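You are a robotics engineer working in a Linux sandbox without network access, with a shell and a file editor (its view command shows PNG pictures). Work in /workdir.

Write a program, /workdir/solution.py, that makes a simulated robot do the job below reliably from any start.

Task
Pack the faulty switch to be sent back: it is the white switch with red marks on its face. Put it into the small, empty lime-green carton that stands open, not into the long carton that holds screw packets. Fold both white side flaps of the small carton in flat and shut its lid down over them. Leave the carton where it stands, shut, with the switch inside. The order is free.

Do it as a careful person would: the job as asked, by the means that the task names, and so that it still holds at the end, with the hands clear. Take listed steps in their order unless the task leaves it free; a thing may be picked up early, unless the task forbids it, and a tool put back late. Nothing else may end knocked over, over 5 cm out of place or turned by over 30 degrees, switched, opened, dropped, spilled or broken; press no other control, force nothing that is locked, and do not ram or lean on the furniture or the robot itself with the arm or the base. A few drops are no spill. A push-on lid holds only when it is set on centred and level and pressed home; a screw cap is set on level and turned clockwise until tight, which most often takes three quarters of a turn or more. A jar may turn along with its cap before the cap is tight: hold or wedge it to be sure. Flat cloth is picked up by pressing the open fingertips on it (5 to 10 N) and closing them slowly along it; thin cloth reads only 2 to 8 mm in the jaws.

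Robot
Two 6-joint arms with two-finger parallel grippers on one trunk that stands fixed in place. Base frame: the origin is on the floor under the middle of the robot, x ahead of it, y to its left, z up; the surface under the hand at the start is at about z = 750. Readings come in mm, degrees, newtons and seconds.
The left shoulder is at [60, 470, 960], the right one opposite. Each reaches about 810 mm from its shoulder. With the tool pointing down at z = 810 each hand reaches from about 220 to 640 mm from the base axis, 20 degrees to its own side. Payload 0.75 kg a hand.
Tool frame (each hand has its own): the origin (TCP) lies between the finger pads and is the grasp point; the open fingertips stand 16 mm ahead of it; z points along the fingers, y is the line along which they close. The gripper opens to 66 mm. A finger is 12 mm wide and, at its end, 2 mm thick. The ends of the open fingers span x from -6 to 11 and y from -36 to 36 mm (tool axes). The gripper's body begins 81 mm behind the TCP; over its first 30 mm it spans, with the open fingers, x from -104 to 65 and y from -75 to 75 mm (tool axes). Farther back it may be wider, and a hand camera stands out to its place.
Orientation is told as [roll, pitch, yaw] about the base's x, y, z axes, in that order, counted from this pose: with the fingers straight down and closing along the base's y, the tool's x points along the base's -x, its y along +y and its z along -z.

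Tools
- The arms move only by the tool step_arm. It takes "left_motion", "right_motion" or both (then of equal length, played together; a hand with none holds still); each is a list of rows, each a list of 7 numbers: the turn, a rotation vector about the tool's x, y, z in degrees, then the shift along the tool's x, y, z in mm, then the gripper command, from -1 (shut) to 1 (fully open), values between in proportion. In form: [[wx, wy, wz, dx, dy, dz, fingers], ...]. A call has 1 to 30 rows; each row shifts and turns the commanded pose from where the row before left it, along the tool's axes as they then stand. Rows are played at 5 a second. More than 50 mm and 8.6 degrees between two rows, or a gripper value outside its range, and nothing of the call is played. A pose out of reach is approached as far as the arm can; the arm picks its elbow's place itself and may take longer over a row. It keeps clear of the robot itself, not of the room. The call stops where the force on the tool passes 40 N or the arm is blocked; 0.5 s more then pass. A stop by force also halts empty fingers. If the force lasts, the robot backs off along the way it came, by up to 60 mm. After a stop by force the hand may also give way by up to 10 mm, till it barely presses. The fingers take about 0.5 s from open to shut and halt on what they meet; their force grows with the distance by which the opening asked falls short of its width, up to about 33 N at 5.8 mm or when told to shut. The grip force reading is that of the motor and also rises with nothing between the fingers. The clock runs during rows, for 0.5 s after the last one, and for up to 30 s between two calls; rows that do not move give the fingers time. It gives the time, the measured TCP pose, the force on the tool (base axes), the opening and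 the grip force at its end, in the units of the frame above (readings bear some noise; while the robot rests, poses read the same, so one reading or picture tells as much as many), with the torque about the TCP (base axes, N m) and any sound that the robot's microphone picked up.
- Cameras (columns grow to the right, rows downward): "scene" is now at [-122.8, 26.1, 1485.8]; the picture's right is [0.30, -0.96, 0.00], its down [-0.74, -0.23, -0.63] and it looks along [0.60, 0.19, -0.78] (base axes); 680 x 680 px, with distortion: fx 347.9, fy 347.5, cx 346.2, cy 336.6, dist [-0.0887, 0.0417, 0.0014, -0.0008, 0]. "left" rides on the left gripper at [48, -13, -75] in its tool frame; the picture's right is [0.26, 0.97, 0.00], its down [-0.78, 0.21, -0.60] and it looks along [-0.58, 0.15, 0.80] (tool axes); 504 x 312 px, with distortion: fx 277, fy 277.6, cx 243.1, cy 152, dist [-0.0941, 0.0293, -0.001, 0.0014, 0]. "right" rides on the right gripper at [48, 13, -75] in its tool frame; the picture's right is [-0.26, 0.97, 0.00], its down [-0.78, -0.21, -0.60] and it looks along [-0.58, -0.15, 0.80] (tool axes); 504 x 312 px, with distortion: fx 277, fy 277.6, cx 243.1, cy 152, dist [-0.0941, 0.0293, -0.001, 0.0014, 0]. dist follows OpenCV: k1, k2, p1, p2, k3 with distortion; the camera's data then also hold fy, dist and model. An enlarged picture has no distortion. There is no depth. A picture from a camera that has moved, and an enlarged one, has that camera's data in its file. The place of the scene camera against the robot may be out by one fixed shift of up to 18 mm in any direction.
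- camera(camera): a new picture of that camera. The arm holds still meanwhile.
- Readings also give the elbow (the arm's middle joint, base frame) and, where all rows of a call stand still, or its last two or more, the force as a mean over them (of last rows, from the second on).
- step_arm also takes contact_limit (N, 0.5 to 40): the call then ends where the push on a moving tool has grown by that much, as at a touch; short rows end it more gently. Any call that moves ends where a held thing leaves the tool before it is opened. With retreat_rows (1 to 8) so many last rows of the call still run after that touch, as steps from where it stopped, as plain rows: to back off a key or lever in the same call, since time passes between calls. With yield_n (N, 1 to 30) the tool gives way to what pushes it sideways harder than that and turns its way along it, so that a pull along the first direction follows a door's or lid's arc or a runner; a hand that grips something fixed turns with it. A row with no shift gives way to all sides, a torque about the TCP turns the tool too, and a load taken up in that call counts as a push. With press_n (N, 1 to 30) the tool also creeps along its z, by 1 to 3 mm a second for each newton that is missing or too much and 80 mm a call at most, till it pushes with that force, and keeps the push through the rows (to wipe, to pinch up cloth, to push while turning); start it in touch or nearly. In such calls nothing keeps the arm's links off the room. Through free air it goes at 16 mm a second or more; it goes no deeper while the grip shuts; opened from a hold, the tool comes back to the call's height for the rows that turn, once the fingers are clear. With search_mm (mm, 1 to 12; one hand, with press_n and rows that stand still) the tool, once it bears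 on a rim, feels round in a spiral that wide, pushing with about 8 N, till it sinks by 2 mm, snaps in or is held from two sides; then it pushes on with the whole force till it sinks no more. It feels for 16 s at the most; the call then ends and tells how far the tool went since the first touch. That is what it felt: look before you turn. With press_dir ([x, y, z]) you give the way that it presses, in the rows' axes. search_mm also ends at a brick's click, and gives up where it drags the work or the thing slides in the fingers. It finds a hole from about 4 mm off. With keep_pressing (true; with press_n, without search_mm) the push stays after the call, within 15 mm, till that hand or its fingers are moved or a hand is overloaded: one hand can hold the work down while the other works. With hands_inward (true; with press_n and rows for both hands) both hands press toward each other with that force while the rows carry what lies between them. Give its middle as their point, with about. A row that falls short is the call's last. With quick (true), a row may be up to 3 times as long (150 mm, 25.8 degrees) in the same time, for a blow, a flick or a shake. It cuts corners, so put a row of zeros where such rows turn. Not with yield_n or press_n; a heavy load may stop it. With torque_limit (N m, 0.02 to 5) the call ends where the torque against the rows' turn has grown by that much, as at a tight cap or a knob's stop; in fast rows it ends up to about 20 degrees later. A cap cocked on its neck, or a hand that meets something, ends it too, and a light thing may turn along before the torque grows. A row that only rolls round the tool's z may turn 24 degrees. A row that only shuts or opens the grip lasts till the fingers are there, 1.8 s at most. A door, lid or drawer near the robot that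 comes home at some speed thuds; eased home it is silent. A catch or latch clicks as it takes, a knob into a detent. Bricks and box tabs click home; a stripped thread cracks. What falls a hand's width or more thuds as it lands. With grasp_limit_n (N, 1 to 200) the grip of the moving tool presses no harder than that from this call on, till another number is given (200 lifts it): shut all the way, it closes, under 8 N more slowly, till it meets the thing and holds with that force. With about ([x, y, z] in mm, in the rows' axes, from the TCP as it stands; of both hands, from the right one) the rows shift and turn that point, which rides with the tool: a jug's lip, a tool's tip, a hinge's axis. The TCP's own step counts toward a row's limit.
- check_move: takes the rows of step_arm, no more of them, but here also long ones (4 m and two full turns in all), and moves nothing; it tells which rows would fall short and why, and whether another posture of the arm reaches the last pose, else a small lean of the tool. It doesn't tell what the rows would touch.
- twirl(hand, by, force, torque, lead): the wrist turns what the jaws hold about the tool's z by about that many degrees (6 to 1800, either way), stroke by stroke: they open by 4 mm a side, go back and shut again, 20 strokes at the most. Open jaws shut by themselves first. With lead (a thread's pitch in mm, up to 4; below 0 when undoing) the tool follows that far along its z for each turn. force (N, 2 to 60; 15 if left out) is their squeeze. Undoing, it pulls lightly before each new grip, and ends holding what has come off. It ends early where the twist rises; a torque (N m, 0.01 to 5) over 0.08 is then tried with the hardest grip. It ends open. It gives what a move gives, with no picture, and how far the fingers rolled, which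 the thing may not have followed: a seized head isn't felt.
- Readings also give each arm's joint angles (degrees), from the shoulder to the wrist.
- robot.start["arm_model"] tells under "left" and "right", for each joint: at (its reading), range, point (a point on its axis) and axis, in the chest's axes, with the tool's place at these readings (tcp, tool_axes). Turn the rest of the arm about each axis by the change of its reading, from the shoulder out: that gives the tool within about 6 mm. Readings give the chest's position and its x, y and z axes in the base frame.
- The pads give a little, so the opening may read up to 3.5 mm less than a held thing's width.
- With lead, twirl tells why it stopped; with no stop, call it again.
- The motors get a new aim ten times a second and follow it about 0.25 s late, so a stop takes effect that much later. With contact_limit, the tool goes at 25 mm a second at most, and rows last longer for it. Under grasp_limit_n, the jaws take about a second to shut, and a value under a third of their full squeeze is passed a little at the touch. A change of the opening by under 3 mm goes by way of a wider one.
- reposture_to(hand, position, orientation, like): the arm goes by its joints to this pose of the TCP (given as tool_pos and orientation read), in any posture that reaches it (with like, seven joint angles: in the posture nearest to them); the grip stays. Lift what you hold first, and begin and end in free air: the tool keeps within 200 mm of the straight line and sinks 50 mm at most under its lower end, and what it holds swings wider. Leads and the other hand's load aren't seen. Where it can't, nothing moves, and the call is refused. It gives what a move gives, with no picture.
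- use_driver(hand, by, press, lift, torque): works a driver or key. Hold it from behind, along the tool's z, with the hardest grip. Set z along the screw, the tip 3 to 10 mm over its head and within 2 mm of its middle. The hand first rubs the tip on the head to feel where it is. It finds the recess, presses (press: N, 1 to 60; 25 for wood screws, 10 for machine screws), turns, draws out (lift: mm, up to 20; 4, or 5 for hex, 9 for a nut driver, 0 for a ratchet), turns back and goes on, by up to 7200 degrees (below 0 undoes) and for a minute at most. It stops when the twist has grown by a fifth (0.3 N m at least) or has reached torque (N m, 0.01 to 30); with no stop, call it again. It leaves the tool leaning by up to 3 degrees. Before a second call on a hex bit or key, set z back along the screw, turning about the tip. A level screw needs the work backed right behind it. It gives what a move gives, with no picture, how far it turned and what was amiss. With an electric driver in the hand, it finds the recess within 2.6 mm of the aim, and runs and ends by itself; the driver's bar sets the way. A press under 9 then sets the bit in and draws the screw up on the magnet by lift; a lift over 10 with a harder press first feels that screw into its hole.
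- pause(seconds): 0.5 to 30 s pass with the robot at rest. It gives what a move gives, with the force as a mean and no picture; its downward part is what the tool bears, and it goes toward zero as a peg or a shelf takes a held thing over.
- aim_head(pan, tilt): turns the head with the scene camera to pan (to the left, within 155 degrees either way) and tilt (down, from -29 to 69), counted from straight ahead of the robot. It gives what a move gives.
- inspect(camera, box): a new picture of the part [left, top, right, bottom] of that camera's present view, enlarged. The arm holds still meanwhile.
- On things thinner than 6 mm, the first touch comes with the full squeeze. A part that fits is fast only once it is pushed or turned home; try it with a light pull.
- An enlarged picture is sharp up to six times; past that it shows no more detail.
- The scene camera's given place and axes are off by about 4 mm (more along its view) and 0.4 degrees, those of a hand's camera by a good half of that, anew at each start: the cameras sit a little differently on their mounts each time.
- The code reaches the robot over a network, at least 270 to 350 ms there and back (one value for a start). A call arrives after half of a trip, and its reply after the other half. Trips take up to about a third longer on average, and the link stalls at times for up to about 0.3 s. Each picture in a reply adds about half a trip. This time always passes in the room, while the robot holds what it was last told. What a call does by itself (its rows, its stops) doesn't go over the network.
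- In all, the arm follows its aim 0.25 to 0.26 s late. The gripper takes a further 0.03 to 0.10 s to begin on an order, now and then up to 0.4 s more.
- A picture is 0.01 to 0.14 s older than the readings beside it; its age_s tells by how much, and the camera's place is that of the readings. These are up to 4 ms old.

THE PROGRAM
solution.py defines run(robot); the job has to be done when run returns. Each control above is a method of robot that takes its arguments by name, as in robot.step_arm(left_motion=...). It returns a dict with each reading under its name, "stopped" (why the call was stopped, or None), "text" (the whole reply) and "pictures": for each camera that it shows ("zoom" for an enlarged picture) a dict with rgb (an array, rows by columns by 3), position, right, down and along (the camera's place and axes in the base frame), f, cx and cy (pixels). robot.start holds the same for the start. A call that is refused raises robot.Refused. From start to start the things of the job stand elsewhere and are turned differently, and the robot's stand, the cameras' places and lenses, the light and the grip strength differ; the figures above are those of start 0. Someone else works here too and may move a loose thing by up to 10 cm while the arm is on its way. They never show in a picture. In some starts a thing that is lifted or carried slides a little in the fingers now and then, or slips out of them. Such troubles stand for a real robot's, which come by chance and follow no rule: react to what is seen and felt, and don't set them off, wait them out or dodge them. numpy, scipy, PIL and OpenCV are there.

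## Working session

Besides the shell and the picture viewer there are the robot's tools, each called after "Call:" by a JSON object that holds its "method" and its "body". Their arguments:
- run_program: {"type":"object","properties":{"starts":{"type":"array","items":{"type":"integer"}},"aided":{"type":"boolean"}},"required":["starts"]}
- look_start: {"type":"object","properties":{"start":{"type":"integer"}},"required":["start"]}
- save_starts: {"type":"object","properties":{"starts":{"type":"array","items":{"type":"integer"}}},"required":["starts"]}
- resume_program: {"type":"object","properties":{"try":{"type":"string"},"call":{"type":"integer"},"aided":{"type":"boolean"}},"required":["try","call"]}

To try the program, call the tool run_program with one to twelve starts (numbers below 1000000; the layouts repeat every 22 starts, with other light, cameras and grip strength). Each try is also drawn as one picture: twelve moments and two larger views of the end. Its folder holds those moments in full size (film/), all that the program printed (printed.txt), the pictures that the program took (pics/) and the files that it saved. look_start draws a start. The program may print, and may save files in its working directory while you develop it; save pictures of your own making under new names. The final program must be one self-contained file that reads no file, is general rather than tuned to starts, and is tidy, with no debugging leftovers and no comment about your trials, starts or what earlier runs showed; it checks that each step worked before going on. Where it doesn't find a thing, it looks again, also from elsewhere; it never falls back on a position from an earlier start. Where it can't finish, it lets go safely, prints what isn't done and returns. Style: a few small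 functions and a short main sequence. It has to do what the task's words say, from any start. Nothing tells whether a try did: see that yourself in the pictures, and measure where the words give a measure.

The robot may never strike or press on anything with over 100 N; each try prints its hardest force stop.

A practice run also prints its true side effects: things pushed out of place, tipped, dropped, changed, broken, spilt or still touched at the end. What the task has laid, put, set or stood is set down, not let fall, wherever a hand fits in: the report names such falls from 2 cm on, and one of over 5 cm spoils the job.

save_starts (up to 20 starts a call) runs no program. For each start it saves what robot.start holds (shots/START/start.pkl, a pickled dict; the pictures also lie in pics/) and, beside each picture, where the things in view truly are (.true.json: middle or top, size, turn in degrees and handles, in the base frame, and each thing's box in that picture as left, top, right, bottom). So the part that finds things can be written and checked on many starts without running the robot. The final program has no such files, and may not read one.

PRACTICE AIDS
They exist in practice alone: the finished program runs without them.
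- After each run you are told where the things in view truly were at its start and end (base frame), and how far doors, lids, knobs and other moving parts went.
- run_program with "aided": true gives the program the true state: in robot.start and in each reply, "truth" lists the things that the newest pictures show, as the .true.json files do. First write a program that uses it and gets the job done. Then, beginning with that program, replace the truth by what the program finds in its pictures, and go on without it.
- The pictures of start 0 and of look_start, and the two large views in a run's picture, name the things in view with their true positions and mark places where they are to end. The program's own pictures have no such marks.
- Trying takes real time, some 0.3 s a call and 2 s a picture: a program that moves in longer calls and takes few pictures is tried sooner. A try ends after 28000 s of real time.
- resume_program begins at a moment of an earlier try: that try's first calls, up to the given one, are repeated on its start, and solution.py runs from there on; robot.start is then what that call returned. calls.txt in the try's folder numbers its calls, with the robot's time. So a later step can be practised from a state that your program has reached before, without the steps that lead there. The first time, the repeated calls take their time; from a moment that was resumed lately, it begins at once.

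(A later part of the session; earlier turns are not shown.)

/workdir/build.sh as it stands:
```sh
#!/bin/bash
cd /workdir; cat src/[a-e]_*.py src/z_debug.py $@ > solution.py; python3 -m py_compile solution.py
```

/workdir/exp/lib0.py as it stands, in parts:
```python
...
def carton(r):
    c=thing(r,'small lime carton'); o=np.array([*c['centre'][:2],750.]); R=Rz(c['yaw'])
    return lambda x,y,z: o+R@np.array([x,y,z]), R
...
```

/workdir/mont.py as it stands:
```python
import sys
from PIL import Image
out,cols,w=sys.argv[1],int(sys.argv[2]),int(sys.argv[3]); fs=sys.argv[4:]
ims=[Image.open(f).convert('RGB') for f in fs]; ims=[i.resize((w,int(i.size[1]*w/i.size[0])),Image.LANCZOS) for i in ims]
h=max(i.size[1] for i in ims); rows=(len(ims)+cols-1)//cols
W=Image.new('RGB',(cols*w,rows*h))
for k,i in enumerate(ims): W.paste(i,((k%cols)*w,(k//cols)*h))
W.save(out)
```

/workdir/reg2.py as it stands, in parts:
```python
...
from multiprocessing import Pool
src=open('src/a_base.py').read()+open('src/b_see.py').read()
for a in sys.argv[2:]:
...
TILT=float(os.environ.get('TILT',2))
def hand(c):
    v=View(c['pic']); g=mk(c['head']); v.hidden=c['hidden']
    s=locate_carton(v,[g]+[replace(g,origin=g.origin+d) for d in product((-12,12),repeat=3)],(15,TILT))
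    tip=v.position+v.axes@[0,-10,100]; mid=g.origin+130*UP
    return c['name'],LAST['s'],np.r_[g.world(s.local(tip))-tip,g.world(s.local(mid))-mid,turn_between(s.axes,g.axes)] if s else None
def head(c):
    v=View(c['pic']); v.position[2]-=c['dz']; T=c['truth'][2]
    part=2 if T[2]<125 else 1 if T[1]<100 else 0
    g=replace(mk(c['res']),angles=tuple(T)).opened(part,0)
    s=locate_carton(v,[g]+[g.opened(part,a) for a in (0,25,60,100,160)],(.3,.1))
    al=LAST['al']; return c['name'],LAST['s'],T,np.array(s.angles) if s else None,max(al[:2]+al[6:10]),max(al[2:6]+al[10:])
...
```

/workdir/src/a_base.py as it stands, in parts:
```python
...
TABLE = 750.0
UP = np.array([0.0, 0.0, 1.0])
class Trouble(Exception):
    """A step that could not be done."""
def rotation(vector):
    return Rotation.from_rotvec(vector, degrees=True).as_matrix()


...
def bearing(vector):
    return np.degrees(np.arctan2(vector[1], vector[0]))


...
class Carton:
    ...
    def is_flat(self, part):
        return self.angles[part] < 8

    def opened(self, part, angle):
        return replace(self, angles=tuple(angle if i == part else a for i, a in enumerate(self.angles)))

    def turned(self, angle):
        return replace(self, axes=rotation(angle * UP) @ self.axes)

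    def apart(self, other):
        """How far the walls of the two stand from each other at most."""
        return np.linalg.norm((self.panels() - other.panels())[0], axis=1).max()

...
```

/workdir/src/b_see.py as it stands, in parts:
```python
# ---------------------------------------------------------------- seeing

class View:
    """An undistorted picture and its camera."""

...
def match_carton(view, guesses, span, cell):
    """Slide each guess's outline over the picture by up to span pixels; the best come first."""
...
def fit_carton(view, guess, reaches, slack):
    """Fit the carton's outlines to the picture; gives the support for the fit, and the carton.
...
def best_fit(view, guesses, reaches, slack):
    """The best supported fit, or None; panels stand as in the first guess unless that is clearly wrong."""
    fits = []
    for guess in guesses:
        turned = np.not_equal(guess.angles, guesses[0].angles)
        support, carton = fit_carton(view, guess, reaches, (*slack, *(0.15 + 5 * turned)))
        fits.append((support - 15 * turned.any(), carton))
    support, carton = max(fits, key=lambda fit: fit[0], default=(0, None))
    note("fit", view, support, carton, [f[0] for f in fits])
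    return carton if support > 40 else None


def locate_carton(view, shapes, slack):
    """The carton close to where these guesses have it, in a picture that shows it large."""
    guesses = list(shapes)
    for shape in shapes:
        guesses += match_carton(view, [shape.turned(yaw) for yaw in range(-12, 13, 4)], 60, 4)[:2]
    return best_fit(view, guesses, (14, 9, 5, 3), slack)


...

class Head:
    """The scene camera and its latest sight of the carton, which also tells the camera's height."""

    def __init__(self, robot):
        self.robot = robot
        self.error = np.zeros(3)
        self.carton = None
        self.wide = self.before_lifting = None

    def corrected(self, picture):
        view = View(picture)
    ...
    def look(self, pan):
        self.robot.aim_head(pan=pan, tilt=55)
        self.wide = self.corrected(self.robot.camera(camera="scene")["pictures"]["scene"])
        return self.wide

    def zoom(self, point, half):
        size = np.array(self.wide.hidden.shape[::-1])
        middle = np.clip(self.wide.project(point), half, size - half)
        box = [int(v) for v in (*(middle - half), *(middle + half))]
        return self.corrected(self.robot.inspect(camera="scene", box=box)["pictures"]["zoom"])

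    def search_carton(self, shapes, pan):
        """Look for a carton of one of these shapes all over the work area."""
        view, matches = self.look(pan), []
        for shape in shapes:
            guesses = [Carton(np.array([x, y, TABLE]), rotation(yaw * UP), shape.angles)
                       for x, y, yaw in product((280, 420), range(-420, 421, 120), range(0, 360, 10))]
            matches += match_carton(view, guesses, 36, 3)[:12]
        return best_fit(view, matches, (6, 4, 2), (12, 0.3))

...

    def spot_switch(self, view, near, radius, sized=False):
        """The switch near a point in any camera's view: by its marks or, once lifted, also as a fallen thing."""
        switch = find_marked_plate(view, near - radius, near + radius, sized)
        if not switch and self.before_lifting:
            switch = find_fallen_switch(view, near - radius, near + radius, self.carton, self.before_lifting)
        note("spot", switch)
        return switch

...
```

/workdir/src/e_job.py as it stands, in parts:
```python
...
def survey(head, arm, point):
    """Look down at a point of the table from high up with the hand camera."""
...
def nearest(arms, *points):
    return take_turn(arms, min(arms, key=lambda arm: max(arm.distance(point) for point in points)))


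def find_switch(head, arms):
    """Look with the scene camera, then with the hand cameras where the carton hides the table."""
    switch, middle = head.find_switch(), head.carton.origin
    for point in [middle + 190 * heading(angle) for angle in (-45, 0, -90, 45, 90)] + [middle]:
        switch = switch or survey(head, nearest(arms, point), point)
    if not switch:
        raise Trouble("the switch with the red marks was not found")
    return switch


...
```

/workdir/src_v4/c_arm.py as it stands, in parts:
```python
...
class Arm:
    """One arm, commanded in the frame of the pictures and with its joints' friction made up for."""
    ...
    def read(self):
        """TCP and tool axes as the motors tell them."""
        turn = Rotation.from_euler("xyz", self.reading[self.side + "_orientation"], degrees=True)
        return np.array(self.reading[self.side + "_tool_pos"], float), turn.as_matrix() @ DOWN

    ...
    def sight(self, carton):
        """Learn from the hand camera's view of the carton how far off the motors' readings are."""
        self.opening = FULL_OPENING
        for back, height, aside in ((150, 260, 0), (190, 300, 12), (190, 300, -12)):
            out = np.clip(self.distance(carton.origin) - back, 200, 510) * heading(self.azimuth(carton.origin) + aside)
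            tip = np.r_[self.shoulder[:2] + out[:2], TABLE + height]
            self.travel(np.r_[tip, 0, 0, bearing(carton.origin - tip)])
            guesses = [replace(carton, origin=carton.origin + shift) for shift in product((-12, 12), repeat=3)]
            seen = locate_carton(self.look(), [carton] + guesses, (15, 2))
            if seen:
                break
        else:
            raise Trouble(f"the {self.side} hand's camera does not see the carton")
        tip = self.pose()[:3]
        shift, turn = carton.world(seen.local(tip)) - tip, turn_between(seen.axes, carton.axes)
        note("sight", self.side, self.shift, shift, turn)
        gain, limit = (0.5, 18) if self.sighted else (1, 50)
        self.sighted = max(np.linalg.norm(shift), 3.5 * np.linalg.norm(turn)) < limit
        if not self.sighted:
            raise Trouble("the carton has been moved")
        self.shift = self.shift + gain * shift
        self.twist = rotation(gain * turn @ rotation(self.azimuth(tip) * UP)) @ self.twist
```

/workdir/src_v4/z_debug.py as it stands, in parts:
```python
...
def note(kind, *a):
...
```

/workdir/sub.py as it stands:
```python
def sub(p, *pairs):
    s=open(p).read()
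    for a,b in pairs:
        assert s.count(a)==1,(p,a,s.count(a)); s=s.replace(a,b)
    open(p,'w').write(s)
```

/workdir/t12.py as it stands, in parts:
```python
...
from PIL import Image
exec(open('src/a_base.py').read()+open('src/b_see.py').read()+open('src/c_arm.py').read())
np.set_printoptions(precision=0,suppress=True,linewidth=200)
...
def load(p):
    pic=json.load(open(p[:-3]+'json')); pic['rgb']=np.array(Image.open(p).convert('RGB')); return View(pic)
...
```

```bash
cd /workdir; for s in 7 41; do echo "== $s"; sed -n '/^DROP/,$p' runs/020_start$s/log.txt | grep -v "press\|^fit\|^blob" | cut -c1-210 | head -26; done; ls runs/020_start41/pics/*.png | tail -5
```

```text
== 7
DROP 14
play r 76.6 travel<carry [331 -29 968   0   0 -59] err [-0.9 -1.3 -1.5] Fz -8.1 gap 0.0  thud T [331 -34 782] 32 0 [130 130 130.2] sw [380 -149 758] -46 0
play r 79.9 travel<set_down [332 -28 842   0   0 -59] err [ 0.2  0.4 -3. ] Fz 5.5 gap 0.0   T [331 -34 782] 32 0 [130 130 130.2] sw [380 -149 758] -46 0
play r 81.3 travel<set_down [330 -30 841   0  -1 -59] err [-1.8 -2.2 -4.1] Fz -6.7 gap 0.0   T [331 -34 782] 32 0 [130 130 130.2] sw [380 -149 758] -46 0
play r 82.6 travel<set_down [331 -30 842   0  -1 -59] err [-1.2 -2.  -3.3] Fz -7.9 gap 0.0   T [331 -34 782] 32 0 [130 130 130.2] sw [380 -149 758] -46 0
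play r 83.9 travel<set_down [332 -28 845   0   0 -59] err [0.1 0.1 0.4] Fz -4.6 gap 0.0   T [331 -34 782] 32 0 [130 130 130.2] sw [380 -149 758] -46 0
trouble the switch has slipped out of the fingers
play r 86.2 rise<travel [333 -26 977   0   1 -59] err [1.4 1.8 6.6] Fz -8.5 gap 0.0   T [331 -34 782] 32 0 [130 130 130.2] sw [380 -149 758] -46 0
play r 90.4 travel<park [ 345 -471 1065    1    0    0] err [-5.4 -1.4  4.5] Fz -10.0 gap 0.0   T [331 -34 782] 32 0 [130 130 130.2] sw [380 -149 758] -46 0
spot [ 379.6 -142.6  750. ] -46.2
routes (np.float64(37.0), 'right', array([ 380., -143.,  754.,    0.,    0.,  134.]), array([332., -28., 755.,   0.,   0., -59.]))
play r 110.9 travel<line_up [ 392 -155  866    0    0  134] err [-0.   0.2  0.4] Fz 5.4 gap 45.6   T [331 -34 782] 32 0 [130 130 130.2] sw [380 -149 758] -46 0
play r 112.0 travel<line_up [ 393 -156  838    0    0  134] err [ 1.6 -0.9 -1.3] Fz 6.5 gap 45.6   T [331 -34 782] 32 0 [130 130 130.2] sw [380 -149 758] -46 0
spot [ 379.8 -138.7  749.6] -46.6
play r 114.0 line_up<pick_up [ 386 -144  799    0    0  133] err [1.1 0.1 0.1] Fz 5.5 gap 45.6   T [331 -34 782] 32 0 [130 130 130.2] sw [380 -149 758] -46 0
spot [ 379.9 -139.8  749.6] -46.7
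play r 116.2 pick_up<pack_switch [ 379 -140  768    0    0  133] err [-1.   0.1 -0.6] Fz 5.7 gap 45.6   T [331 -34 782] 32 0 [130 130 130.2] sw [380 -149 758] -46 0
grip r 128.8 pick_up<pack_switch [ 380 -140  746    0    0  133] err  Fz -0.2 gap 23.5   T [331 -34 782] 32 0 [130 130 130.2] sw [380 -150 759] -46 0
play r 132.1 rise<travel [ 378 -138  974    1    0  133] err [-0.9  1.4  4.4] Fz -8.5 gap 23.5   T [331 -34 782] 32 0 [130 130 130.2] sw [379 -148 988] -46 1
play r 137.8 travel<carry [340 -43 974   0   0 -31] err [0.8 1.1 3.2] Fz -8.3 gap 23.5   T [331 -34 782] 32 0 [130 130 130.2] sw [340 -52 987] 149 1
play r 139.7 travel<carry [333 -27 971   0   0 -59] err [0.9 0.9 1.4] Fz -8.4 gap 23.5   T [331 -34 782] 32 0 [130 130 130.2] sw [333 -37 984] 121 1
play r 142.8 travel<set_down [329 -32 847   0   0 -59] err [-2.8 -3.6  1.6] Fz 5.4 gap 23.5   T [331 -34 782] 32 0 [130 130 130.2] sw [329 -41 860] 121 0
play r 144.1 travel<set_down [329 -31 841   0   0 -59] err [-2.9 -3.4 -3.8] Fz -1.0 gap 23.5   T [331 -34 782] 32 0 [130 130 130.2] sw [329 -41 854] 122 1
play r 145.4 travel<set_down [331 -28 844   0   0 -58] err [-0.6  0.5 -1.3] Fz -1.0 gap 23.5   T [331 -34 782] 32 0 [130 130 130.2] sw [331 -38 856] 122 1
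play r 147.7 set_down<carry [333 -27 770   0   0 -59] err [ 0.6  0.9 -0.1] Fz 4.9 gap 23.5   T [331 -34 782] 32 0 [130 130 130.2] sw [333 -37 783] 122 0
grip r 160.4 set_down<carry [333 -28 748   0   0 -59] err  Fz 0.1 gap 38.6   T [331 -34 782] 32 0 [130.1 130.1 130.3] sw [333 -37 760] 122 0
== 41
DROP 19
play r 75.3 travel<carry [ 353 -119  969    0   -1  -56] err [-0.7 -0.1 -1. ] Fz -6.6 gap 0.0  thud T [358 -120 782] 33 0 [130 130 130.2] sw [409 -210 758] 162 0
play r 78.4 travel<set_down [ 353 -118  846    0    0  -57] err [-0.1  0.3  1.4] Fz 5.9 gap 0.0   T [358 -120 782] 33 0 [130 130 130.2] sw [409 -210 758] 162 0
trouble the switch has slipped out of the fingers
play r 80.6 rise<travel [ 352 -118  967    0   -1  -57] err [-0.9 -1.  -2.6] Fz -9.2 gap 0.0   T [358 -120 782] 33 0 [130 130 130.2] sw [409 -210 758] 162 0
play r 84.3 travel<park [ 349 -467 1064    1    1    0] err [-0.9  2.9  4.1] Fz -8.5 gap 0.0   T [358 -120 782] 33 0 [130 130 130.2] sw [409 -210 758] 162 0
fallen 0
spot [ 415.4 -211.8  750. ] -18.4
routes (np.float64(73.4), 'right', array([ 426., -215.,  754.,   -5.,    2.,  -18.]), array([ 353., -118.,  757.,  -10.,   -1.,  -57.]))
play r 100.6 travel<line_up [ 416 -214  843   -5    2  -18] err [-0.4 -2.   2.4] Fz 5.7 gap 46.3   T [358 -120 782] 33 0 [130 130 130.2] sw [409 -210 758] 162 0
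fallen 0
spot None
trouble the switch is no longer where it was
play r 103.4 rise<travel [ 426 -217  966   -5    1  -18] err [ 0.1  0.3 -4.2] Fz -8.8 gap 46.3   T [358 -120 782] 33 0 [130 130 130.2] sw [409 -210 758] 162 0
play r 106.5 travel<park [ 347 -468 1062    0    0    0] err [-3.   1.4  1.8] Fz 3.4 gap 46.3   T [358 -120 782] 33 0 [130 130 130.2] sw [409 -210 758] 162 0
runs/020_start41/pics/025_right.png
runs/020_start41/pics/045_zoom.png
runs/020_start41/pics/050_zoom.png
runs/020_start41/pics/051_zoom.png
runs/020_start41/pics/055_right.png
```

```bash
cd /workdir; a=runs/020_start41/pics; python3 mont.py /tmp/m.png 2 600 $a/051_zoom.png $a/055_right.png
```

```text
(no output)
```

View /tmp/m.png

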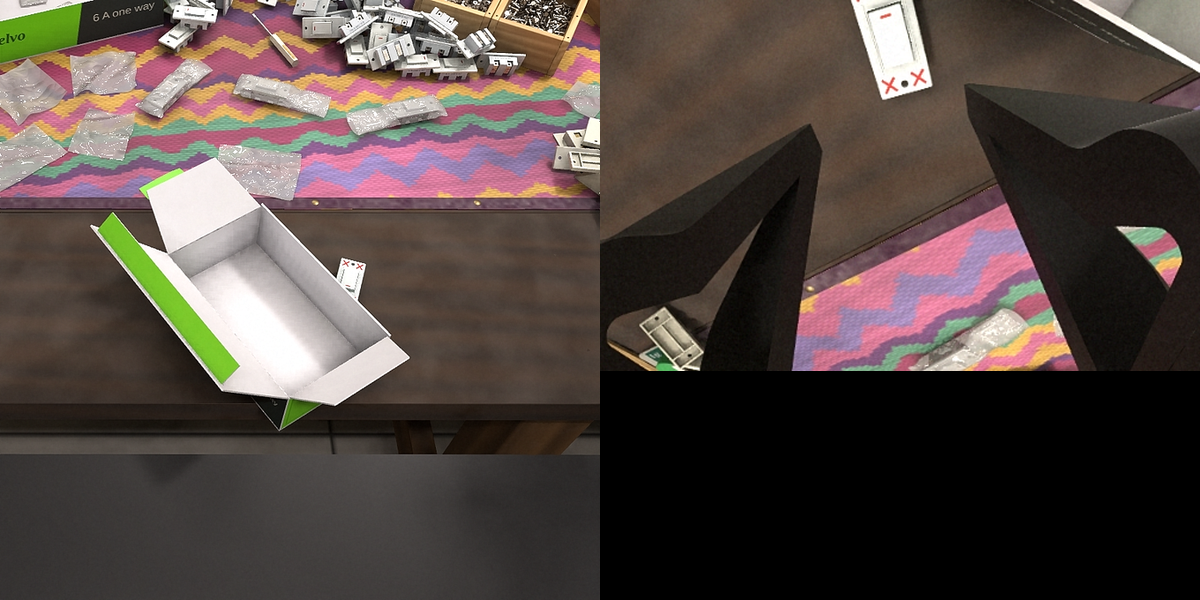

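```bash
cd /workdir; cat > /tmp/p.py <<'EOF'
from sub import sub
sub('src/e_job.py',
('''    """Look with the scene camera, then with the hand cameras where the carton hides the table."""
    switch, middle = head.find_switch(), head.carton.origin
''','''    """Look with the scene camera; with the hand cameras too after a miss, and where the carton hides the table."""
    switch, middle = head.find_switch(), head.carton.origin
    if switch and any(arm.misses for arm in arms):
        switch = survey(head, nearest(arms, switch.foot), switch.foot) or switch
'''))
EOF
python3 /tmp/p.py
cat > exp/moved.py <<'EOF'


_sight, _find, _pick = Arm.sight, Head.find_switch, pick_up
_C = {"sight": 0, "find": 0}


def _s(self, carton):
    _C["sight"] += 1
    n = _C["sight"]
    if n in (1, 6):
        carton.origin[:2] += (20, -22) if n == 1 else (-40, 75)
        note("MOVED before", n)
    _sight(self, carton)
    if n == 4:
        carton.origin[:2] += (30, 60)
        note("MOVED after", n)


def _f(self):
    s = _find(self)
    _C["find"] += 1
    if s and _C["find"] == 1:
        s.foot[:2] += (30, -70)
        note("MOVED switch")
    return s


def pick_up(head, *a):
    _pick(head, *a)
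    head.carton.origin[:2] += (-30, -80)
    note("MOVED in carry")


Arm.sight, Head.find_switch = _s, _f
EOF
./build.sh exp/moved.py
```

```text
(no output)
```

Call:
{"method": "run_program", "body": {"starts": [3,9], "aided": true}}

```text
start 3: the program ran to its end; ended at 382 s after 127 calls; force stops 0; side effects: none; picture: runs/021_start3/film.png
truly, at the start (base frame, mm): red-crossed returned switch middle [371.0, -246.0, 758.0], turned -106.0 degrees; small lime carton middle [363.0, 37.0, 782.0], turned 15.0 degrees; small lime carton left flap middle [245.0, 12.0, 838.0], turned to 130.0 degrees (shut 0.0, open 175.0); small lime carton right flap middle [477.0, 75.0, 838.0], turned to 130.0 degrees (shut 0.0, open 175.0); small lime carton lid middle [335.0, 140.0, 870.0], turned to 130.2 degrees (shut 0.0, open 170.0); blue bottle cap middle [395.0, 301.0, 758.0], turned -90.0 degrees; piano switch rocker middle [371.0, -246.0, 769.0], turned to 0.0 degrees (shut 0.0, open 10.0); clear wrapper middle [604.0, 216.0, 755.0], its own corners [[545.0, 236.0, 753.0], [615.0, 154.0, 753.0], [664.0, 200.0, 755.0], [596.0, 277.0, 757.0]], 98% lying open; clear wrapper middle [599.0, 314.0, 756.0], its own corners [[541.0, 288.0, 756.0], [647.0, 273.0, 753.0], [657.0, 339.0, 760.0], [552.0, 357.0, 753.0]], 100% lying open; green card scrap middle [560.0, 34.0, 753.0], its own corners [[531.0, 50.0, 753.0], [566.0, 1.0, 753.0], [589.0, 18.0, 752.0], [554.0, 66.0, 754.0]], 100% lying open; clear wrapper middle [648.0, 111.0, 755.0], its own corners [[602.0, 86.0, 752.0], [676.0, 68.0, 764.0], [695.0, 132.0, 752.0], [617.0, 155.0, 754.0]], 95% lying open; clear wrapper middle [633.0, 410.0, 757.0], its own corners [[579.0, 425.0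, 755.0], [633.0, 355.0, 755.0], [688.0, 395.0, 762.0], [635.0, 465.0, 758.0]], 100% lying open; clear wrapper middle [584.0, -75.0, 754.0], its own corners [[613.0, -132.0, 752.0], [630.0, -33.0, 752.0], [560.0, -17.0, 755.0], [535.0, -114.0, 752.0]], 98% lying open
truly, at the end (base frame, mm): red-crossed returned switch middle [365.0, 35.0, 760.0], turned 105.0 degrees; small lime carton middle [363.0, 39.0, 782.0], turned 15.0 degrees; small lime carton left flap middle [241.0, 13.0, 833.0], turned to 141.0 degrees (shut 0.0, open 175.0); small lime carton right flap middle [477.0, 77.0, 838.0], turned to 130.1 degrees (shut 0.0, open 175.0); small lime carton lid middle [334.0, 145.0, 867.0], turned to 133.9 degrees (shut 0.0, open 170.0); spare phone middle [364.0, -518.0, 755.0], turned -82.0 degrees; blanking plate middle [504.0, -476.0, 768.0], turned 180.0 degrees; earbud case lid middle [449.0, -618.0, 774.0], turned to -0.0 degrees (shut 0.0, open 100.0); blue bottle cap middle [395.0, 301.0, 758.0], turned -90.0 degrees; earbud case middle [449.0, -617.0, 760.0], turned -42.0 degrees; blanking plate middle [568.0, -465.0, 782.0], turned -97.0 degrees; green bottle cap middle [541.0, -538.0, 762.0], turned -90.0 degrees; blanking plate middle [553.0, -473.0, 766.0], turned 37.0 degrees; blanking plate middle [555.0, -500.0, 765.0], turned -180.0 degrees; fennel sachet middle [555.0, -539.0, 754.0], its own corners [[514.0, -504.0, 754.0], [514.0, -574.0, 754.0], [595.0, -574.0, 754.0], [595.0, -504.0, 754.0]], 100% lying open; blanking plate middle [592.0, -461.0, 764.0], turned -97.0 degrees
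truly, parts that move: small lime carton left flap turns from 0 (shut) to 175 (open) degrees: 130 at the start, 130 to 141 on the way, 141 at the end; small lime carton right flap turns from 0 (shut) to 175 (open) degrees: 130 at the start, 130 to 130.1 on the way, 130.1 at the end; small lime carton lid turns from 0 (shut) to 170 (open) degrees: 130.2 at the start, 130.2 to 134.5 on the way, 133.9 at the end; piano switch rocker turns from 0 (shut) to 10 (open) degrees: 0 at the start, 0 to 0 on the way, 0 at the end; earbud case lid turns from 0 (shut) to 100 (open) degrees: -0 at the start, -0 to -0 on the way, -0 at the end; piano switch rocker turns from 0 (shut) to 10 (open) degrees: 0 at the start, 0 to 0 on the way, 0 at the end; piano switch rocker turns from 0 (shut) to 10 (open) degrees: 0 at the start, 0 to 0 on the way, 0 at the end; piano switch rocker turns from 0 (shut) to 10 (open) degrees: -0 at the start, -0 to -0 on the way, -0 at the end
Setback: the carton has been moved
Setback: the switch is no longer where it was
Setback: the fingers missed the first side flap
Setback: the small carton was not found
Setback: the small carton was not found
Not done: the first side flap is not folded flat, and the carton is not shut.

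start 9: the program ran to its end; ended at 413 s after 176 calls; force stops 0; side effects: none; picture: runs/021_start9/film.png
truly, at the start (base frame, mm): red-crossed returned switch middle [383.0, 56.0, 758.0], turned 83.0 degrees; small lime carton middle [411.0, 244.0, 782.0], turned -165.0 degrees; small lime carton left flap middle [529.0, 268.0, 838.0], turned to 130.0 degrees (shut 0.0, open 175.0); small lime carton right flap middle [297.0, 206.0, 838.0], turned to 130.3 degrees (shut 0.0, open 175.0); small lime carton lid middle [438.0, 141.0, 870.0], turned to 130.1 degrees (shut 0.0, open 170.0); blanking plate middle [504.0, -526.0, 768.0], turned 180.0 degrees; spare phone middle [364.0, -568.0, 755.0], turned -82.0 degrees; blanking plate middle [568.0, -515.0, 782.0], turned -97.0 degrees; blanking plate middle [553.0, -523.0, 766.0], turned 37.0 degrees; blanking plate middle [556.0, -550.0, 765.0], turned -180.0 degrees; blue bottle cap middle [395.0, 454.0, 758.0], turned -90.0 degrees; green bottle cap middle [541.0, -588.0, 762.0], turned -90.0 degrees; earbud case lid middle [449.0, -668.0, 774.0], turned to -0.0 degrees (shut 0.0, open 100.0); blanking plate middle [592.0, -511.0, 764.0], turned -96.0 degrees; earbud case middle [449.0, -666.0, 760.0], turned -42.0 degrees; fennel sachet middle [555.0, -589.0, 754.0], its own corners [[514.0, -554.0, 754.0], [514.0, -624.0, 754.0], [595.0, -624.0, 754.0], [595.0, -554.0, 754.0]], 100% lying open
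truly, at the end (base frame, mm): red-crossed returned switch middle [403.0, 253.0, 760.0], turned -82.0 degrees; small lime carton middle [407.0, 245.0, 782.0], turned -165.0 degrees; small lime carton left flap middle [473.0, 255.0, 813.0], turned to -0.0 degrees (shut 0.0, open 175.0); small lime carton right flap middle [344.0, 221.0, 813.0], turned to -0.0 degrees (shut 0.0, open 175.0); small lime carton lid middle [405.0, 251.0, 815.0], turned to -0.0 degrees (shut 0.0, open 170.0); blue bottle cap middle [395.0, 454.0, 758.0], turned -90.0 degrees; spare phone middle [364.0, -568.0, 755.0], turned -82.0 degrees; blanking plate middle [504.0, -526.0, 768.0], turned 180.0 degrees; blanking plate middle [568.0, -515.0, 782.0], turned -97.0 degrees; earbud case lid middle [449.0, -668.0, 774.0], turned to -0.0 degrees (shut 0.0, open 100.0); blanking plate middle [553.0, -523.0, 766.0], turned 37.0 degrees; blanking plate middle [556.0, -550.0, 765.0], turned -180.0 degrees; piano switch rocker middle [403.0, 253.0, 771.0], turned to 0.0 degrees (shut 0.0, open 10.0); green bottle cap middle [541.0, -588.0, 762.0], turned -90.0 degrees; earbud case middle [449.0, -666.0, 760.0], turned -42.0 degrees; blanking plate middle [592.0, -511.0, 764.0], turned -96.0 degrees
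truly, parts that move: small lime carton left flap turns from 0 (shut) to 175 (open) degrees: 130 at the start, -0 to 130.1 on the way, -0 at the end; small lime carton right flap turns from 0 (shut) to 175 (open) degrees: 130.3 at the start, -0 to 130.5 on the way, -0 at the end; small lime carton lid turns from 0 (shut) to 170 (open) degrees: 130.1 at the start, -0 to 130.8 on the way, -0 at the end; earbud case lid turns from 0 (shut) to 100 (open) degrees: -0 at the start, -0 to -0 on the way, -0 at the end; piano switch rocker turns from 0 (shut) to 10 (open) degrees: 0 at the start, 0 to 0 on the way, 0 at the end; red tester power switch turns from -7 (shut) to 7 (open) degrees: -7 at the start, -7 to -7 on the way, -7 at the end; piano switch rocker turns from 0 (shut) to 10 (open) degrees: 0 at the start, 0 to 0 on the way, 0 at the end; piano switch rocker turns from 0 (shut) to 10 (open) degrees: 0 at the start, 0 to 0 on the way, 0 at the end
Setback: the carton has been moved
Setback: the switch is no longer where it was
Setback: the carton has been moved
Setback: the carton has been moved
Done: the switch is in the carton, with the flaps folded in and the lid shut.
```

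```bash
cd /workdir; sed -n '/^MOVED after/,$p' runs/021_start3/log.txt | grep -v "press" | cut -c1-200 | head -40; echo; grep "^fit\|^MOVED\|^sight\|^trouble" runs/021_start9/log.txt | sed 's/\[[-0-9. inf]*\]$//' | cut -c1-110
```

```text
MOVED after 4
play l 187.2 travel<fold [ 218   63  891   12    4 -164] err [-0.1  0.8 -3.6] Fz 6.2 gap 0.0   T [363 37 782] 15 0 [130 130 130.2] sw [365 33 760] 105 0
play l 188.4 travel<fold [ 219   64  890   12    4 -164] err [ 0.9  1.8 -4.7] Fz -1.8 gap 0.0   T [363 37 782] 15 0 [130 130 130.2] sw [365 33 760] 105 0
play l 189.7 travel<fold [ 219   63  892   12    4 -164] err [ 0.6  0.6 -2.4] Fz -8.8 gap 0.0   T [363 37 782] 15 0 [130 130 130.2] sw [365 33 760] 105 0
fit 18 -225.081467628479 [433.2  64.3 750.1] 26.6 [131.5 130.1 130.7] [-283. -225. -225.]
fit 19 -91.82389831542969 [ 545.5 -274.1  752.9] -88.8 [131.5 130.1 130.6] [-165. -171. -164. -169. -139. -170. -150. -145.  -92. -146. -145. -167.]
fit 20 -116.52909564971924 [ 564.4 -269.   729.3] -90.6 [131.5 130.1 130.6] [-139. -187. -117. -147. -150. -123. -136. -119. -142. -180. -178. -139.]
fit 21 -90.56729888916016 [531.6 -39.8 714.1] -15.2 [131.5 130.1 130.6] [-162. -156. -141. -169. -174. -166.  -91. -171. -189. -182. -189. -188.]
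play l 210.5 fold<persist [ 236   67  830   12    4 -165] err [4.  0.8 0.1] Fz 5.2 gap 0.0   T [363 37 782] 15 0 [139.8 130 130.2] sw [365 33 760] 105 0
play l 212.3 fold<persist [ 256   72  851   12    3 -165] err [ 0.5  0.1 -0.8] Fz -9.2 gap 0.0   T [363 37 782] 15 0 [140.9 130 130.2] sw [365 33 760] 105 0
play l 214.2 fold<persist [ 280   78  866   12    3 -165] err [ 0.1 -0.8 -0.7] Fz -9.0 gap 0.0   T [363 37 782] 15 0 [140.9 130 130.2] sw [365 33 760] 105 0
play l 216.1 fold<persist [ 306   84  862    9    2 -165] err [ 0.  -2.   1.3] Fz 2.2 gap 0.0   T [363 37 782] 15 0 [140.9 130 130.2] sw [365 33 760] 105 0
play l 217.9 fold<persist [ 323   90  849    6    1 -165] err [-2.1 -0.9  0.2] Fz 1.2 gap 0.0   T [363 37 782] 15 0 [140.9 130 130.2] sw [365 33 760] 105 0
play l 219.8 fold<persist [ 339   95  832    3    1 -165] err [ 1.  -0.2  1.4] Fz 3.9 gap 0.0   T [363 37 782] 15 0 [140.9 130 130.7] sw [365 33 760] 105 0
play l 221.1 fold<persist [ 341   96  821    1    1 -165] err [ 0.3  0.7 -1.5] Fz 1.6 gap 0.0   T [364 35 782] 15 0 [140.9 130.1 134.1] sw [366 31 760] 105 0
play l 222.2 fold<persist [ 343   96  824    0    0 -165] err [1.6 0.5 0.4] Fz 0.9 gap 0.0   T [364 35 782] 15 0 [140.9 130.1 134.1] sw [366 31 760] 105 0
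trouble the fingers missed the first side flap
play l 236.5 rise<travel [ 341   95  973    0    0 -165] err [ 0.  -1.1  2.5] Fz -7.0 gap 0.0   T [363 39 782] 15 0 [141 130.1 133.9] sw [365 35 760] 105 0
play l 242.2 travel<park [ 349  471 1062    1   -1    0] err [-1.2  1.2  1.7] Fz -7.6 gap 0.0   T [363 39 782] 15 0 [141 130.1 133.9] sw [365 35 760] 105 0
play l 243.3 travel<park [ 349  471 1061    0    0    1] err [-0.8  1.5  1.1] Fz -7.8 gap 0.0   T [363 39 782] 15 0 [141 130.1 133.9] sw [365 35 760] 105 0
fit 22 -195.94924926757812 [420.  60. 750.] 15.0 [164.4 130.1 130.6] [-390. -417. -400. -384. -405. -347. -330. -257. -335. -263. -354. -254. -348. -251. -360. -260. -311. -196.]
fit 23 166.11924362182617 [357.7  47.  759.3] 14.7 [141.7 130.1 130.8] [ 134.  113.  110. -120. -153. -125.  108. -183.  -22. -266. -180. -117.   94.  109. -132. -169. -130. -169. -182. -154. -193. -1
 -123. -161. -135. -169. -188. -113. -159.   64.  108. -126. -168. -164. -159. -139. -126.  -98. -152. -155. -140.  158.  166.  128.  130.  110. -194. -212. -132. -157. -151. -130. -171.]
fit 24 -73.88816833496094 [359.   44.8 758.8] 15.3 [140.5 130.1 131.2] [ -94. -135. -132. -132. -130. -105.  -92.  -92. -131. -144. -151. -135. -146. -148. -136. -135. -105.  -74.]
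fit 25 156.33606338500977 [356.1  48.7 757.2] 14.9 [141.5 130.1 130.8] [ 104.  105.  103.  105.   55.  109.  -77. -258. -175.    3. -118.   -5.   76.   78.   70.   41. -168.   69. -202. -180. -174. -1
   65. -158. -164. -153. -170. -122. -186.   64.   65.   67.   38.   56. -158. -140. -166. -136. -130.   40. -166.  148.  156.  102.  -64.  136.  156. -244. -204.   70. -147. -209. -159.]
fit 26 -44.402217864990234 [357.6  48.  756.7] 15.7 [140.7 130.1 131. ] [-106. -132. -122. -116. -113. -108. -114. -106.  -86.  -98. -120. -107. -119. -114. -117. -117. -103.  -44.]
fit 27 219.41928100585938 [359.4  44.3 760.1] 14.9 [142.5 130.1 130.8] [ 160.  189.  152. -103. -191. -162. -139. -164. -329.  149. -144.  -26.  135.  149. -191. -213. -183. -135. -203. -189. -156. -1
 -115. -177. -172. -157. -149. -188. -149.  147.  147. -202. -182. -168. -181. -155. -164. -138. -184. -117. -149.  184.  219.  147.  191. -232. -218.  218. -119. -186. -181. -175. -214.]
fit 28 -85.74662780761719 [360.2  44.2 759.9] 15.6 [131.5 130.1 131.4] [ -96. -143. -129. -117. -113. -116. -102.  -86. -135. -135. -132. -129. -130. -120. -125. -113. -126. -151.]
trouble the small carton was not found
fit 29 -194.01290130615234 [420.   59.9 749.9] 15.0 [164.5 130.1 130.6] [-389. -420. -399. -406. -398. -358. -327. -260. -353. -258. -331. -268. -347. -262. -367. -256. -300. -194.]
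fit 30 149.85835456848145 [357.9  46.9 759.5] 15.2 [141.8 130.1 130.8] [ 110.  114.  124. -144.  -21.   92. -143. -117. -199. -139. -219. -152.   90.   95. -178. -137. -154. -155. -167. -180. -175. -1
 -135. -152. -139. -178. -167.  -66. -137.   76.   70. -173. -134. -172. -177. -143. -124.  -92. -157. -164.  -50.  140.  149.  129.  150.   86. -205. -185. -152. -149. -159. -164. -276.]
fit 31 -34.19032955169678 [359.   46.7 759.3] 15.7 [141.6 130.1 131.3] [ -66. -100. -122. -107. -102.  -60.  -61.  -66. -103. -104. -117. -106.  -97. -100. -104. -114.  -58.  -34.]
fit 32 154.6386432647705 [355.5  48.5 757.9] 14.9 [141.6 130.1 130.8] [ 104.  106.  103.   50.  102.   84. -130. -222.    2. -133. -193. -168.   77.   76.   71.   54. -160. -210. -165. -155.   71. -18
 -166. -139. -140.   74. -169. -130. -179.   72.   70.   60.   48. -142.   59. -117. -170. -140. -119. -153. -151.  141.  155.  108.  -62.  136. -247.  150. -189.   84. -143. -204. -217.]
fit 33 -46.9350700378418 [357.4  48.1 757.3] 15.7 [141.8 130.1 131. ] [-118. -146. -154. -129. -159. -111. -122. -111. -142. -147. -156. -158. -156. -150. -152. -143. -115.  -47.]
fit 34 233.40807342529297 [359.2  44.3 760.3] 14.8 [142.2 130.1 130.8] [ 186.  196.  181.   40. -160.  -78. -137.  -14. -170. -203. -129. -187.  151.  150. -195. -182. -194. -144. -186. -147. -197. -1
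 -131. -163. -150. -178. -180. -158.  134.  153.  155. -186. -183. -180. -182. -150.  138. -159. -161. -151.   -8.  228.  233.  -57.  149.  151. -224. -189. -166. -214.  114. -175.  -77.]

fit 1 215.50015926361084 [411.7 244.9 758.6] -164.2 [130. 130. 130.] 
fit 2 95.17393970489502 [413.2 245.5 755.3] -164.6 [130.  130.  130.2] 
MOVED before 1
fit 3 129.78845953941345 [396.  261.3 756.1] -163.0 [130.  130.  130.2] 
sight right [0. 0. 0.] [ 23.8 -26.2   1. ] 
fit 4 96.26451587677002 [413.3 245.2 750. ] -164.7 [130.  130.  130.5] 
trouble the carton has been moved
fit 5 91.45986080169678 [413.2 245.2 750. ] -164.7 [130.  130.  130.6] 
fit 6 161.93150675296783 [433.6 225.1 749.2] -164.7 [130.  130.1 130.5] 
sight right [ 23.8 -26.2   1. ] [-19.7  20.4   1.5] 
fit 7 90.1436710357666 [413.3 245.2 750. ] -164.7 [130.  130.  130.7] 
fit 8 111.8240378499031 [410.4 235.4 755.5] -163.5 [130.  130.1 130.7] 
sight left [0. 0. 0.] [ 5.2 -1.2 -0.7] 
fit 9 88.32724666595459 [413.2 245.2 750. ] -164.7 [130.  130.  130.7] 
MOVED switch
trouble the switch is no longer where it was
fit 10 86.28493690490723 [413.3 245.2 750. ] -164.7 [130.1 130.  130.8] 
MOVED in carry
fit 11 -241.38755416870117 [389.7 167.5 750. ] -165.9 [130.1 130.  130.8] 
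fit 12 220.08269119262695 [412.7 245.2 752.1] -164.2 [130.1 130.  130.8] 
fit 13 85.95505142211914 [411.9 244.7 751.7] -164.7 [130.1 130.  130.7] 
fit 14 87.33128356933594 [413.2 245.2 749.9] -164.7 [130.1 130.  130.7] 
fit 15 84.8924150466919 [411.9 245.7 750. ] -164.7 [130.1 130.  130.8] 
fit 16 91.9374589920044 [411.9 245.7 750. ] -164.7 [130.1 130.  130.9] 
fit 17 121.0 [411.5 245.4 750.6] -164.5 [130.1 130.1 130.8] 
sight left [ 5.2 -1.2 -0.7] [ 0.4 -0.  -0.4] 
MOVED after 4
fit 18 96.76673221588135 [411.9 245.5 749.9] -164.7 [130.1 130.  130.9] 
trouble the carton has been moved
fit 19 87.36267471313477 [411.9 245.7 749.9] -164.7 [130.1 130.  130.9] 
fit 20 117.45612432062626 [411.5 245.5 750.6] -164.5 [130.1 130.  130.9] 
sight left [ 5.5 -1.2 -0.9] [ 0.5  0.5 -0.7] 
fit 21 86.56298065185547 [412.  245.7 749.9] -164.7 [130.1 130.  130.9] 
fit 22 117.60748958587646 [412.1 245.7 750.1] -164.6 [ -0.1 130.  131. ] 
fit 23 123.11913394927979 [412.2 245.7 750.1] -164.6 [ -0.1 130.  131.1] 
MOVED before 6
fit 24 131.70519345998764 [412.4 244.7 749.6] -164.7 [ -0.  130.  131.1] 
sight left [ 5.7 -0.9 -1.2] [-41.5  73.7   0.7] 
trouble the carton has been moved
fit 25 -235.30059051513672 [399.  286.6 750. ] -161.5 [ -0.  130.  131.1] 
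fit 26 212.2897891998291 [410.8 245.9 752.8] -164.0 [ -0.  130.  131.1] [ 208.  -11.  210.  -16.  210.    3.  
fit 27 141.04455614089966 [410.2 245.  752.5] -164.6 [ -0.1 130.  131. ] 
fit 28 127.99286315590143 [412.1 246.1 750.9] -164.5 [ -0. 130. 131.] 
sight left [ 5.7 -0.9 -1.2] [-1.2 -0.5 -0.7] 
fit 29 -13.924081802368164 [411.6 246.  750.2] -164.4 [ -0.  130.  131.1] 
fit 30 16.509428024291992 [411.9 245.6 751.3] -164.1 [ -0. 130. 131.] 
fit 31 5.026401519775391 [407.  246.4 757.1] -164.4 [ -0. 130. 131.] 
fit 32 66.3591628074646 [412.  244.4 750.1] -164.2 [  0. 130. 131.] 
fit 33 21.425621509552002 [410.9 243.9 750.2] -164.4 [ -0.  130.  130.9] 
fit 34 149.1533808708191 [409.3 244.1 750.1] -164.5 [ -0.    0.  131.1] 
fit 35 149.66701126098633 [409.4 244.2 750.1] -164.5 [ -0.   -0.  131.2] 
fit 36 156.21543219685555 [408.7 245.1 749.8] -164.5 [  0.    0.  131.2] 
sight left [ 4.5 -1.4 -1.9] [ 1.3 -1.   0.5] 
fit 37 133.39321327209473 [409.4 244.1 750.1] -164.5 [ -0.    0.  131.2] 
fit 38 90.3455400466919 [408.9 242.4 750.1] -164.8 [0.  0.  0.1] 
```

```bash
cd /workdir; cat > /tmp/p.py <<'EOF'
from sub import sub
s=open('src/b_see.py').read()
a=s.index('    def search_carton'); b=s.index('    def spot_switch')
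s=s[:a]+'''    def search_carton(self, shapes, pan, slack):
        """Look for a carton of one of these shapes all over the work area."""
        view, matches = self.look(pan), []
        for shape in shapes:
            guesses = [Carton(np.array([x, y, TABLE]), rotation(yaw * UP), shape.angles)
                       for x, y, yaw in product((280, 420), range(-420, 421, 120), range(0, 360, 10))]
            matches += match_carton(view, guesses, 36, 3)[:12]
        return best_fit(view, matches, (6, 4, 2), slack)

    def find_carton(self, part=None, looks=CARTON_LOOKS):
        """Find the carton where it last stood, or else anywhere; part is a panel that may have turned."""
        first = self.carton is None
        shapes = [Carton(np.zeros(3), np.eye(3)) if first else self.carton]
        if part is not None:
            shapes += [self.carton.opened(part, angle) for angle in (0, 25, 60, 100, 160)]
        for pan, give in looks:
            slack = (15 if first else 0.3, 0.1, give)
            near = self.carton if pan is None else self.search_carton(shapes, pan, slack)
            if near:
                guesses = [replace(near, angles=shape.angles) for shape in shapes] + [near] * (give == LOOSE)
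                seen = locate_carton(self.zoom(near.origin + 80 * UP, 90), guesses, slack)
                if seen:
                    return self.remember(seen)
        raise Trouble("the small carton was not found")

    def remember(self, seen):
        """Keep the carton as standing level on the table; its first sight corrects the camera's height."""
        error = (seen.origin[2] - TABLE) * UP
        if self.carton is None:
            self.error = error
            self.wide.position -= error
        angles = tuple(0 if seen.is_flat(part) else angle for part, angle in enumerate(seen.angles))
        self.carton = Carton(seen.origin - error, rotation(bearing(seen.axes[:, 0]) * UP), angles)
        return self.carton

    def carton_stays(self):
        """Look again whether the carton stands as it did, as far as the arms let it be seen."""
        before = self.carton
        with suppress(Trouble):
            self.find_carton(looks=CARTON_LOOKS[:2])
        return self.carton.apart(before) < 10

'''+s[b:]
open('src/b_see.py','w').write(s)
sub('src/b_see.py',
('''class Head:
    """The scene camera and its latest sight of the carton, which also tells the camera's height."""
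''','''CARTON_LOOKS = [(None, TIGHT), (0, TIGHT), (0, LOOSE), (20, LOOSE), (-20, LOOSE)]


class Head:
    """The scene camera and its latest sight of the carton."""
'''),
('''        support, carton = fit_carton(view, guess, reaches, (*slack, *(0.15 + 5 * turned)))
''','''        support, carton = fit_carton(view, guess, reaches, (*slack[:2], *np.where(turned, LOOSE, slack[2])))
'''),
('''# ---------------------------------------------------------------- seeing
''','''# ---------------------------------------------------------------- seeing

TIGHT, LOOSE = 0.15, 5.0
'''))
sub('src/c_arm.py',('[carton] + guesses, (15, 2))','[carton] + guesses, (15, 2, TIGHT))'))
sub('reg2.py',('(15,TILT))','(15,TILT,TIGHT))'),('(.3,.1))','(.3,.1,TIGHT))'))
EOF
python3 /tmp/p.py; ls runs/021_start3/pics/*.png | tail -22 | xargs -n1 basename | tr '\n' ' '; grep "^fit [12] \|^fit 17" runs/021_start3/log.txt | cut -c1-100
```

```text
085_right.png 089_zoom.png 090_zoom.png 092_left.png 098_zoom.png 100_scene.png 102_scene.png 104_scene.png 130_zoom.png 132_scene.png 133_zoom.png 136_scene.png 137_zoom.png 140_scene.png 141_zoom.png 143_zoom.png 145_scene.png 146_zoom.png 149_scene.png 150_zoom.png 153_scene.png 154_zoom.png fit 1 194.49296855926514 [362.4  45.5 757.4] 14.9 [130. 130. 130.] [ 191.  188.  186.  194.  189. -1
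fit 2 149.91327452659607 [365.1  45.3 753.3] 15.2 [130.3 130.  130.3] [150. 150. 150.]
fit 17 93.95551681518555 [363.2  46.  751.6] 15.0 [131.5 130.1 130.6] [  87.   90.   87.  -67.   90.
```

```bash
cd /workdir; cat > t13.py <<'EOF'
import json,time
from PIL import Image
exec(open('src/a_base.py').read()+open('src/b_see.py').read())
np.set_printoptions(precision=1,suppress=True,linewidth=200)
def note(k,v,s,c,al): print(k,round(s),c.origin,np.array(c.angles))
D='runs/021_start3/pics/'
def pic(n):
    p=json.load(open(D+n+'.json')); p['rgb']=np.array(Image.open(D+n+'.png').convert('RGB')); return p
class R:
    z=['130_zoom']+['133_zoom']*5
    def aim_head(s,**k): pass
    def camera(s,**k): return {'pictures':{'scene':pic('132_scene')}}
    def inspect(s,**k): return {'pictures':{'zoom':pic(s.z.pop(0))}}
for start in (1,0):
    r=R(); r.z=R.z[1-start:]; h=Head(r)
    if start:
        h.error=3.3*UP; h.look(0); h.carton=Carton(np.array([395,105,750.]),rotation(15.2*UP),(131.5,130.1,130.6))
    t=time.time(); c=h.find_carton(0 if start else None); print('->',c.origin,np.array(c.angles),time.time()-t)
EOF
python3 t13.py
```

```text
fit -194 [419.9  59.9 750. ] [164.3 130.1 130.6]
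fit 129 [363.6  48.6 750.2] [143.1 130.1 130.8]
fit 48 [364.7  47.3 750. ] [142.8 130.1 130.7]
-> [364.7  47.3 750. ] [142.8 130.1 130.7] 14.191269397735596
fit 105 [350.1  46.  768.5] [130.  130.  130.1]
fit -17 [364.8  47.2 752.8] [130.  130.  130.1]
fit 171 [361.3  47.3 757.9] [141.4 131.4 133.4]
fit 165 [365.6  47.5 752. ] [142.4 132.9 134.5]
-> [365.6  47.5 750. ] [142.4 132.9 134.5] 5.198045969009399
```

```bash
cd /workdir; cat > final.sh <<'EOF'
#!/bin/bash
# the tidy single file, without notes
cd /workdir; cat src/[a-e]_*.py | grep -v '^ *note(' | cat -s > /tmp/f.py
python3 - <<'PY'
import re
s=''.join(open(f'/workdir/src/{n}.py').read().strip('\n')+'\n\n\n' for n in ('a_base','b_see','c_arm','d_plan','e_job'))
s=re.sub(r'(?m)^ *note\(.*\n','',s).rstrip('\n')+'\n'
assert 'note(' not in s
open('/workdir/solution.py','w').write(s)
PY
python3 -m py_compile solution.py; wc -l solution.py; awk 'length>120{print FILENAME": "FNR": "length}' solution.py
EOF
chmod +x final.sh; ./final.sh; ./build.sh; cp -r src src_v5
```

```text
1099 solution.py
```

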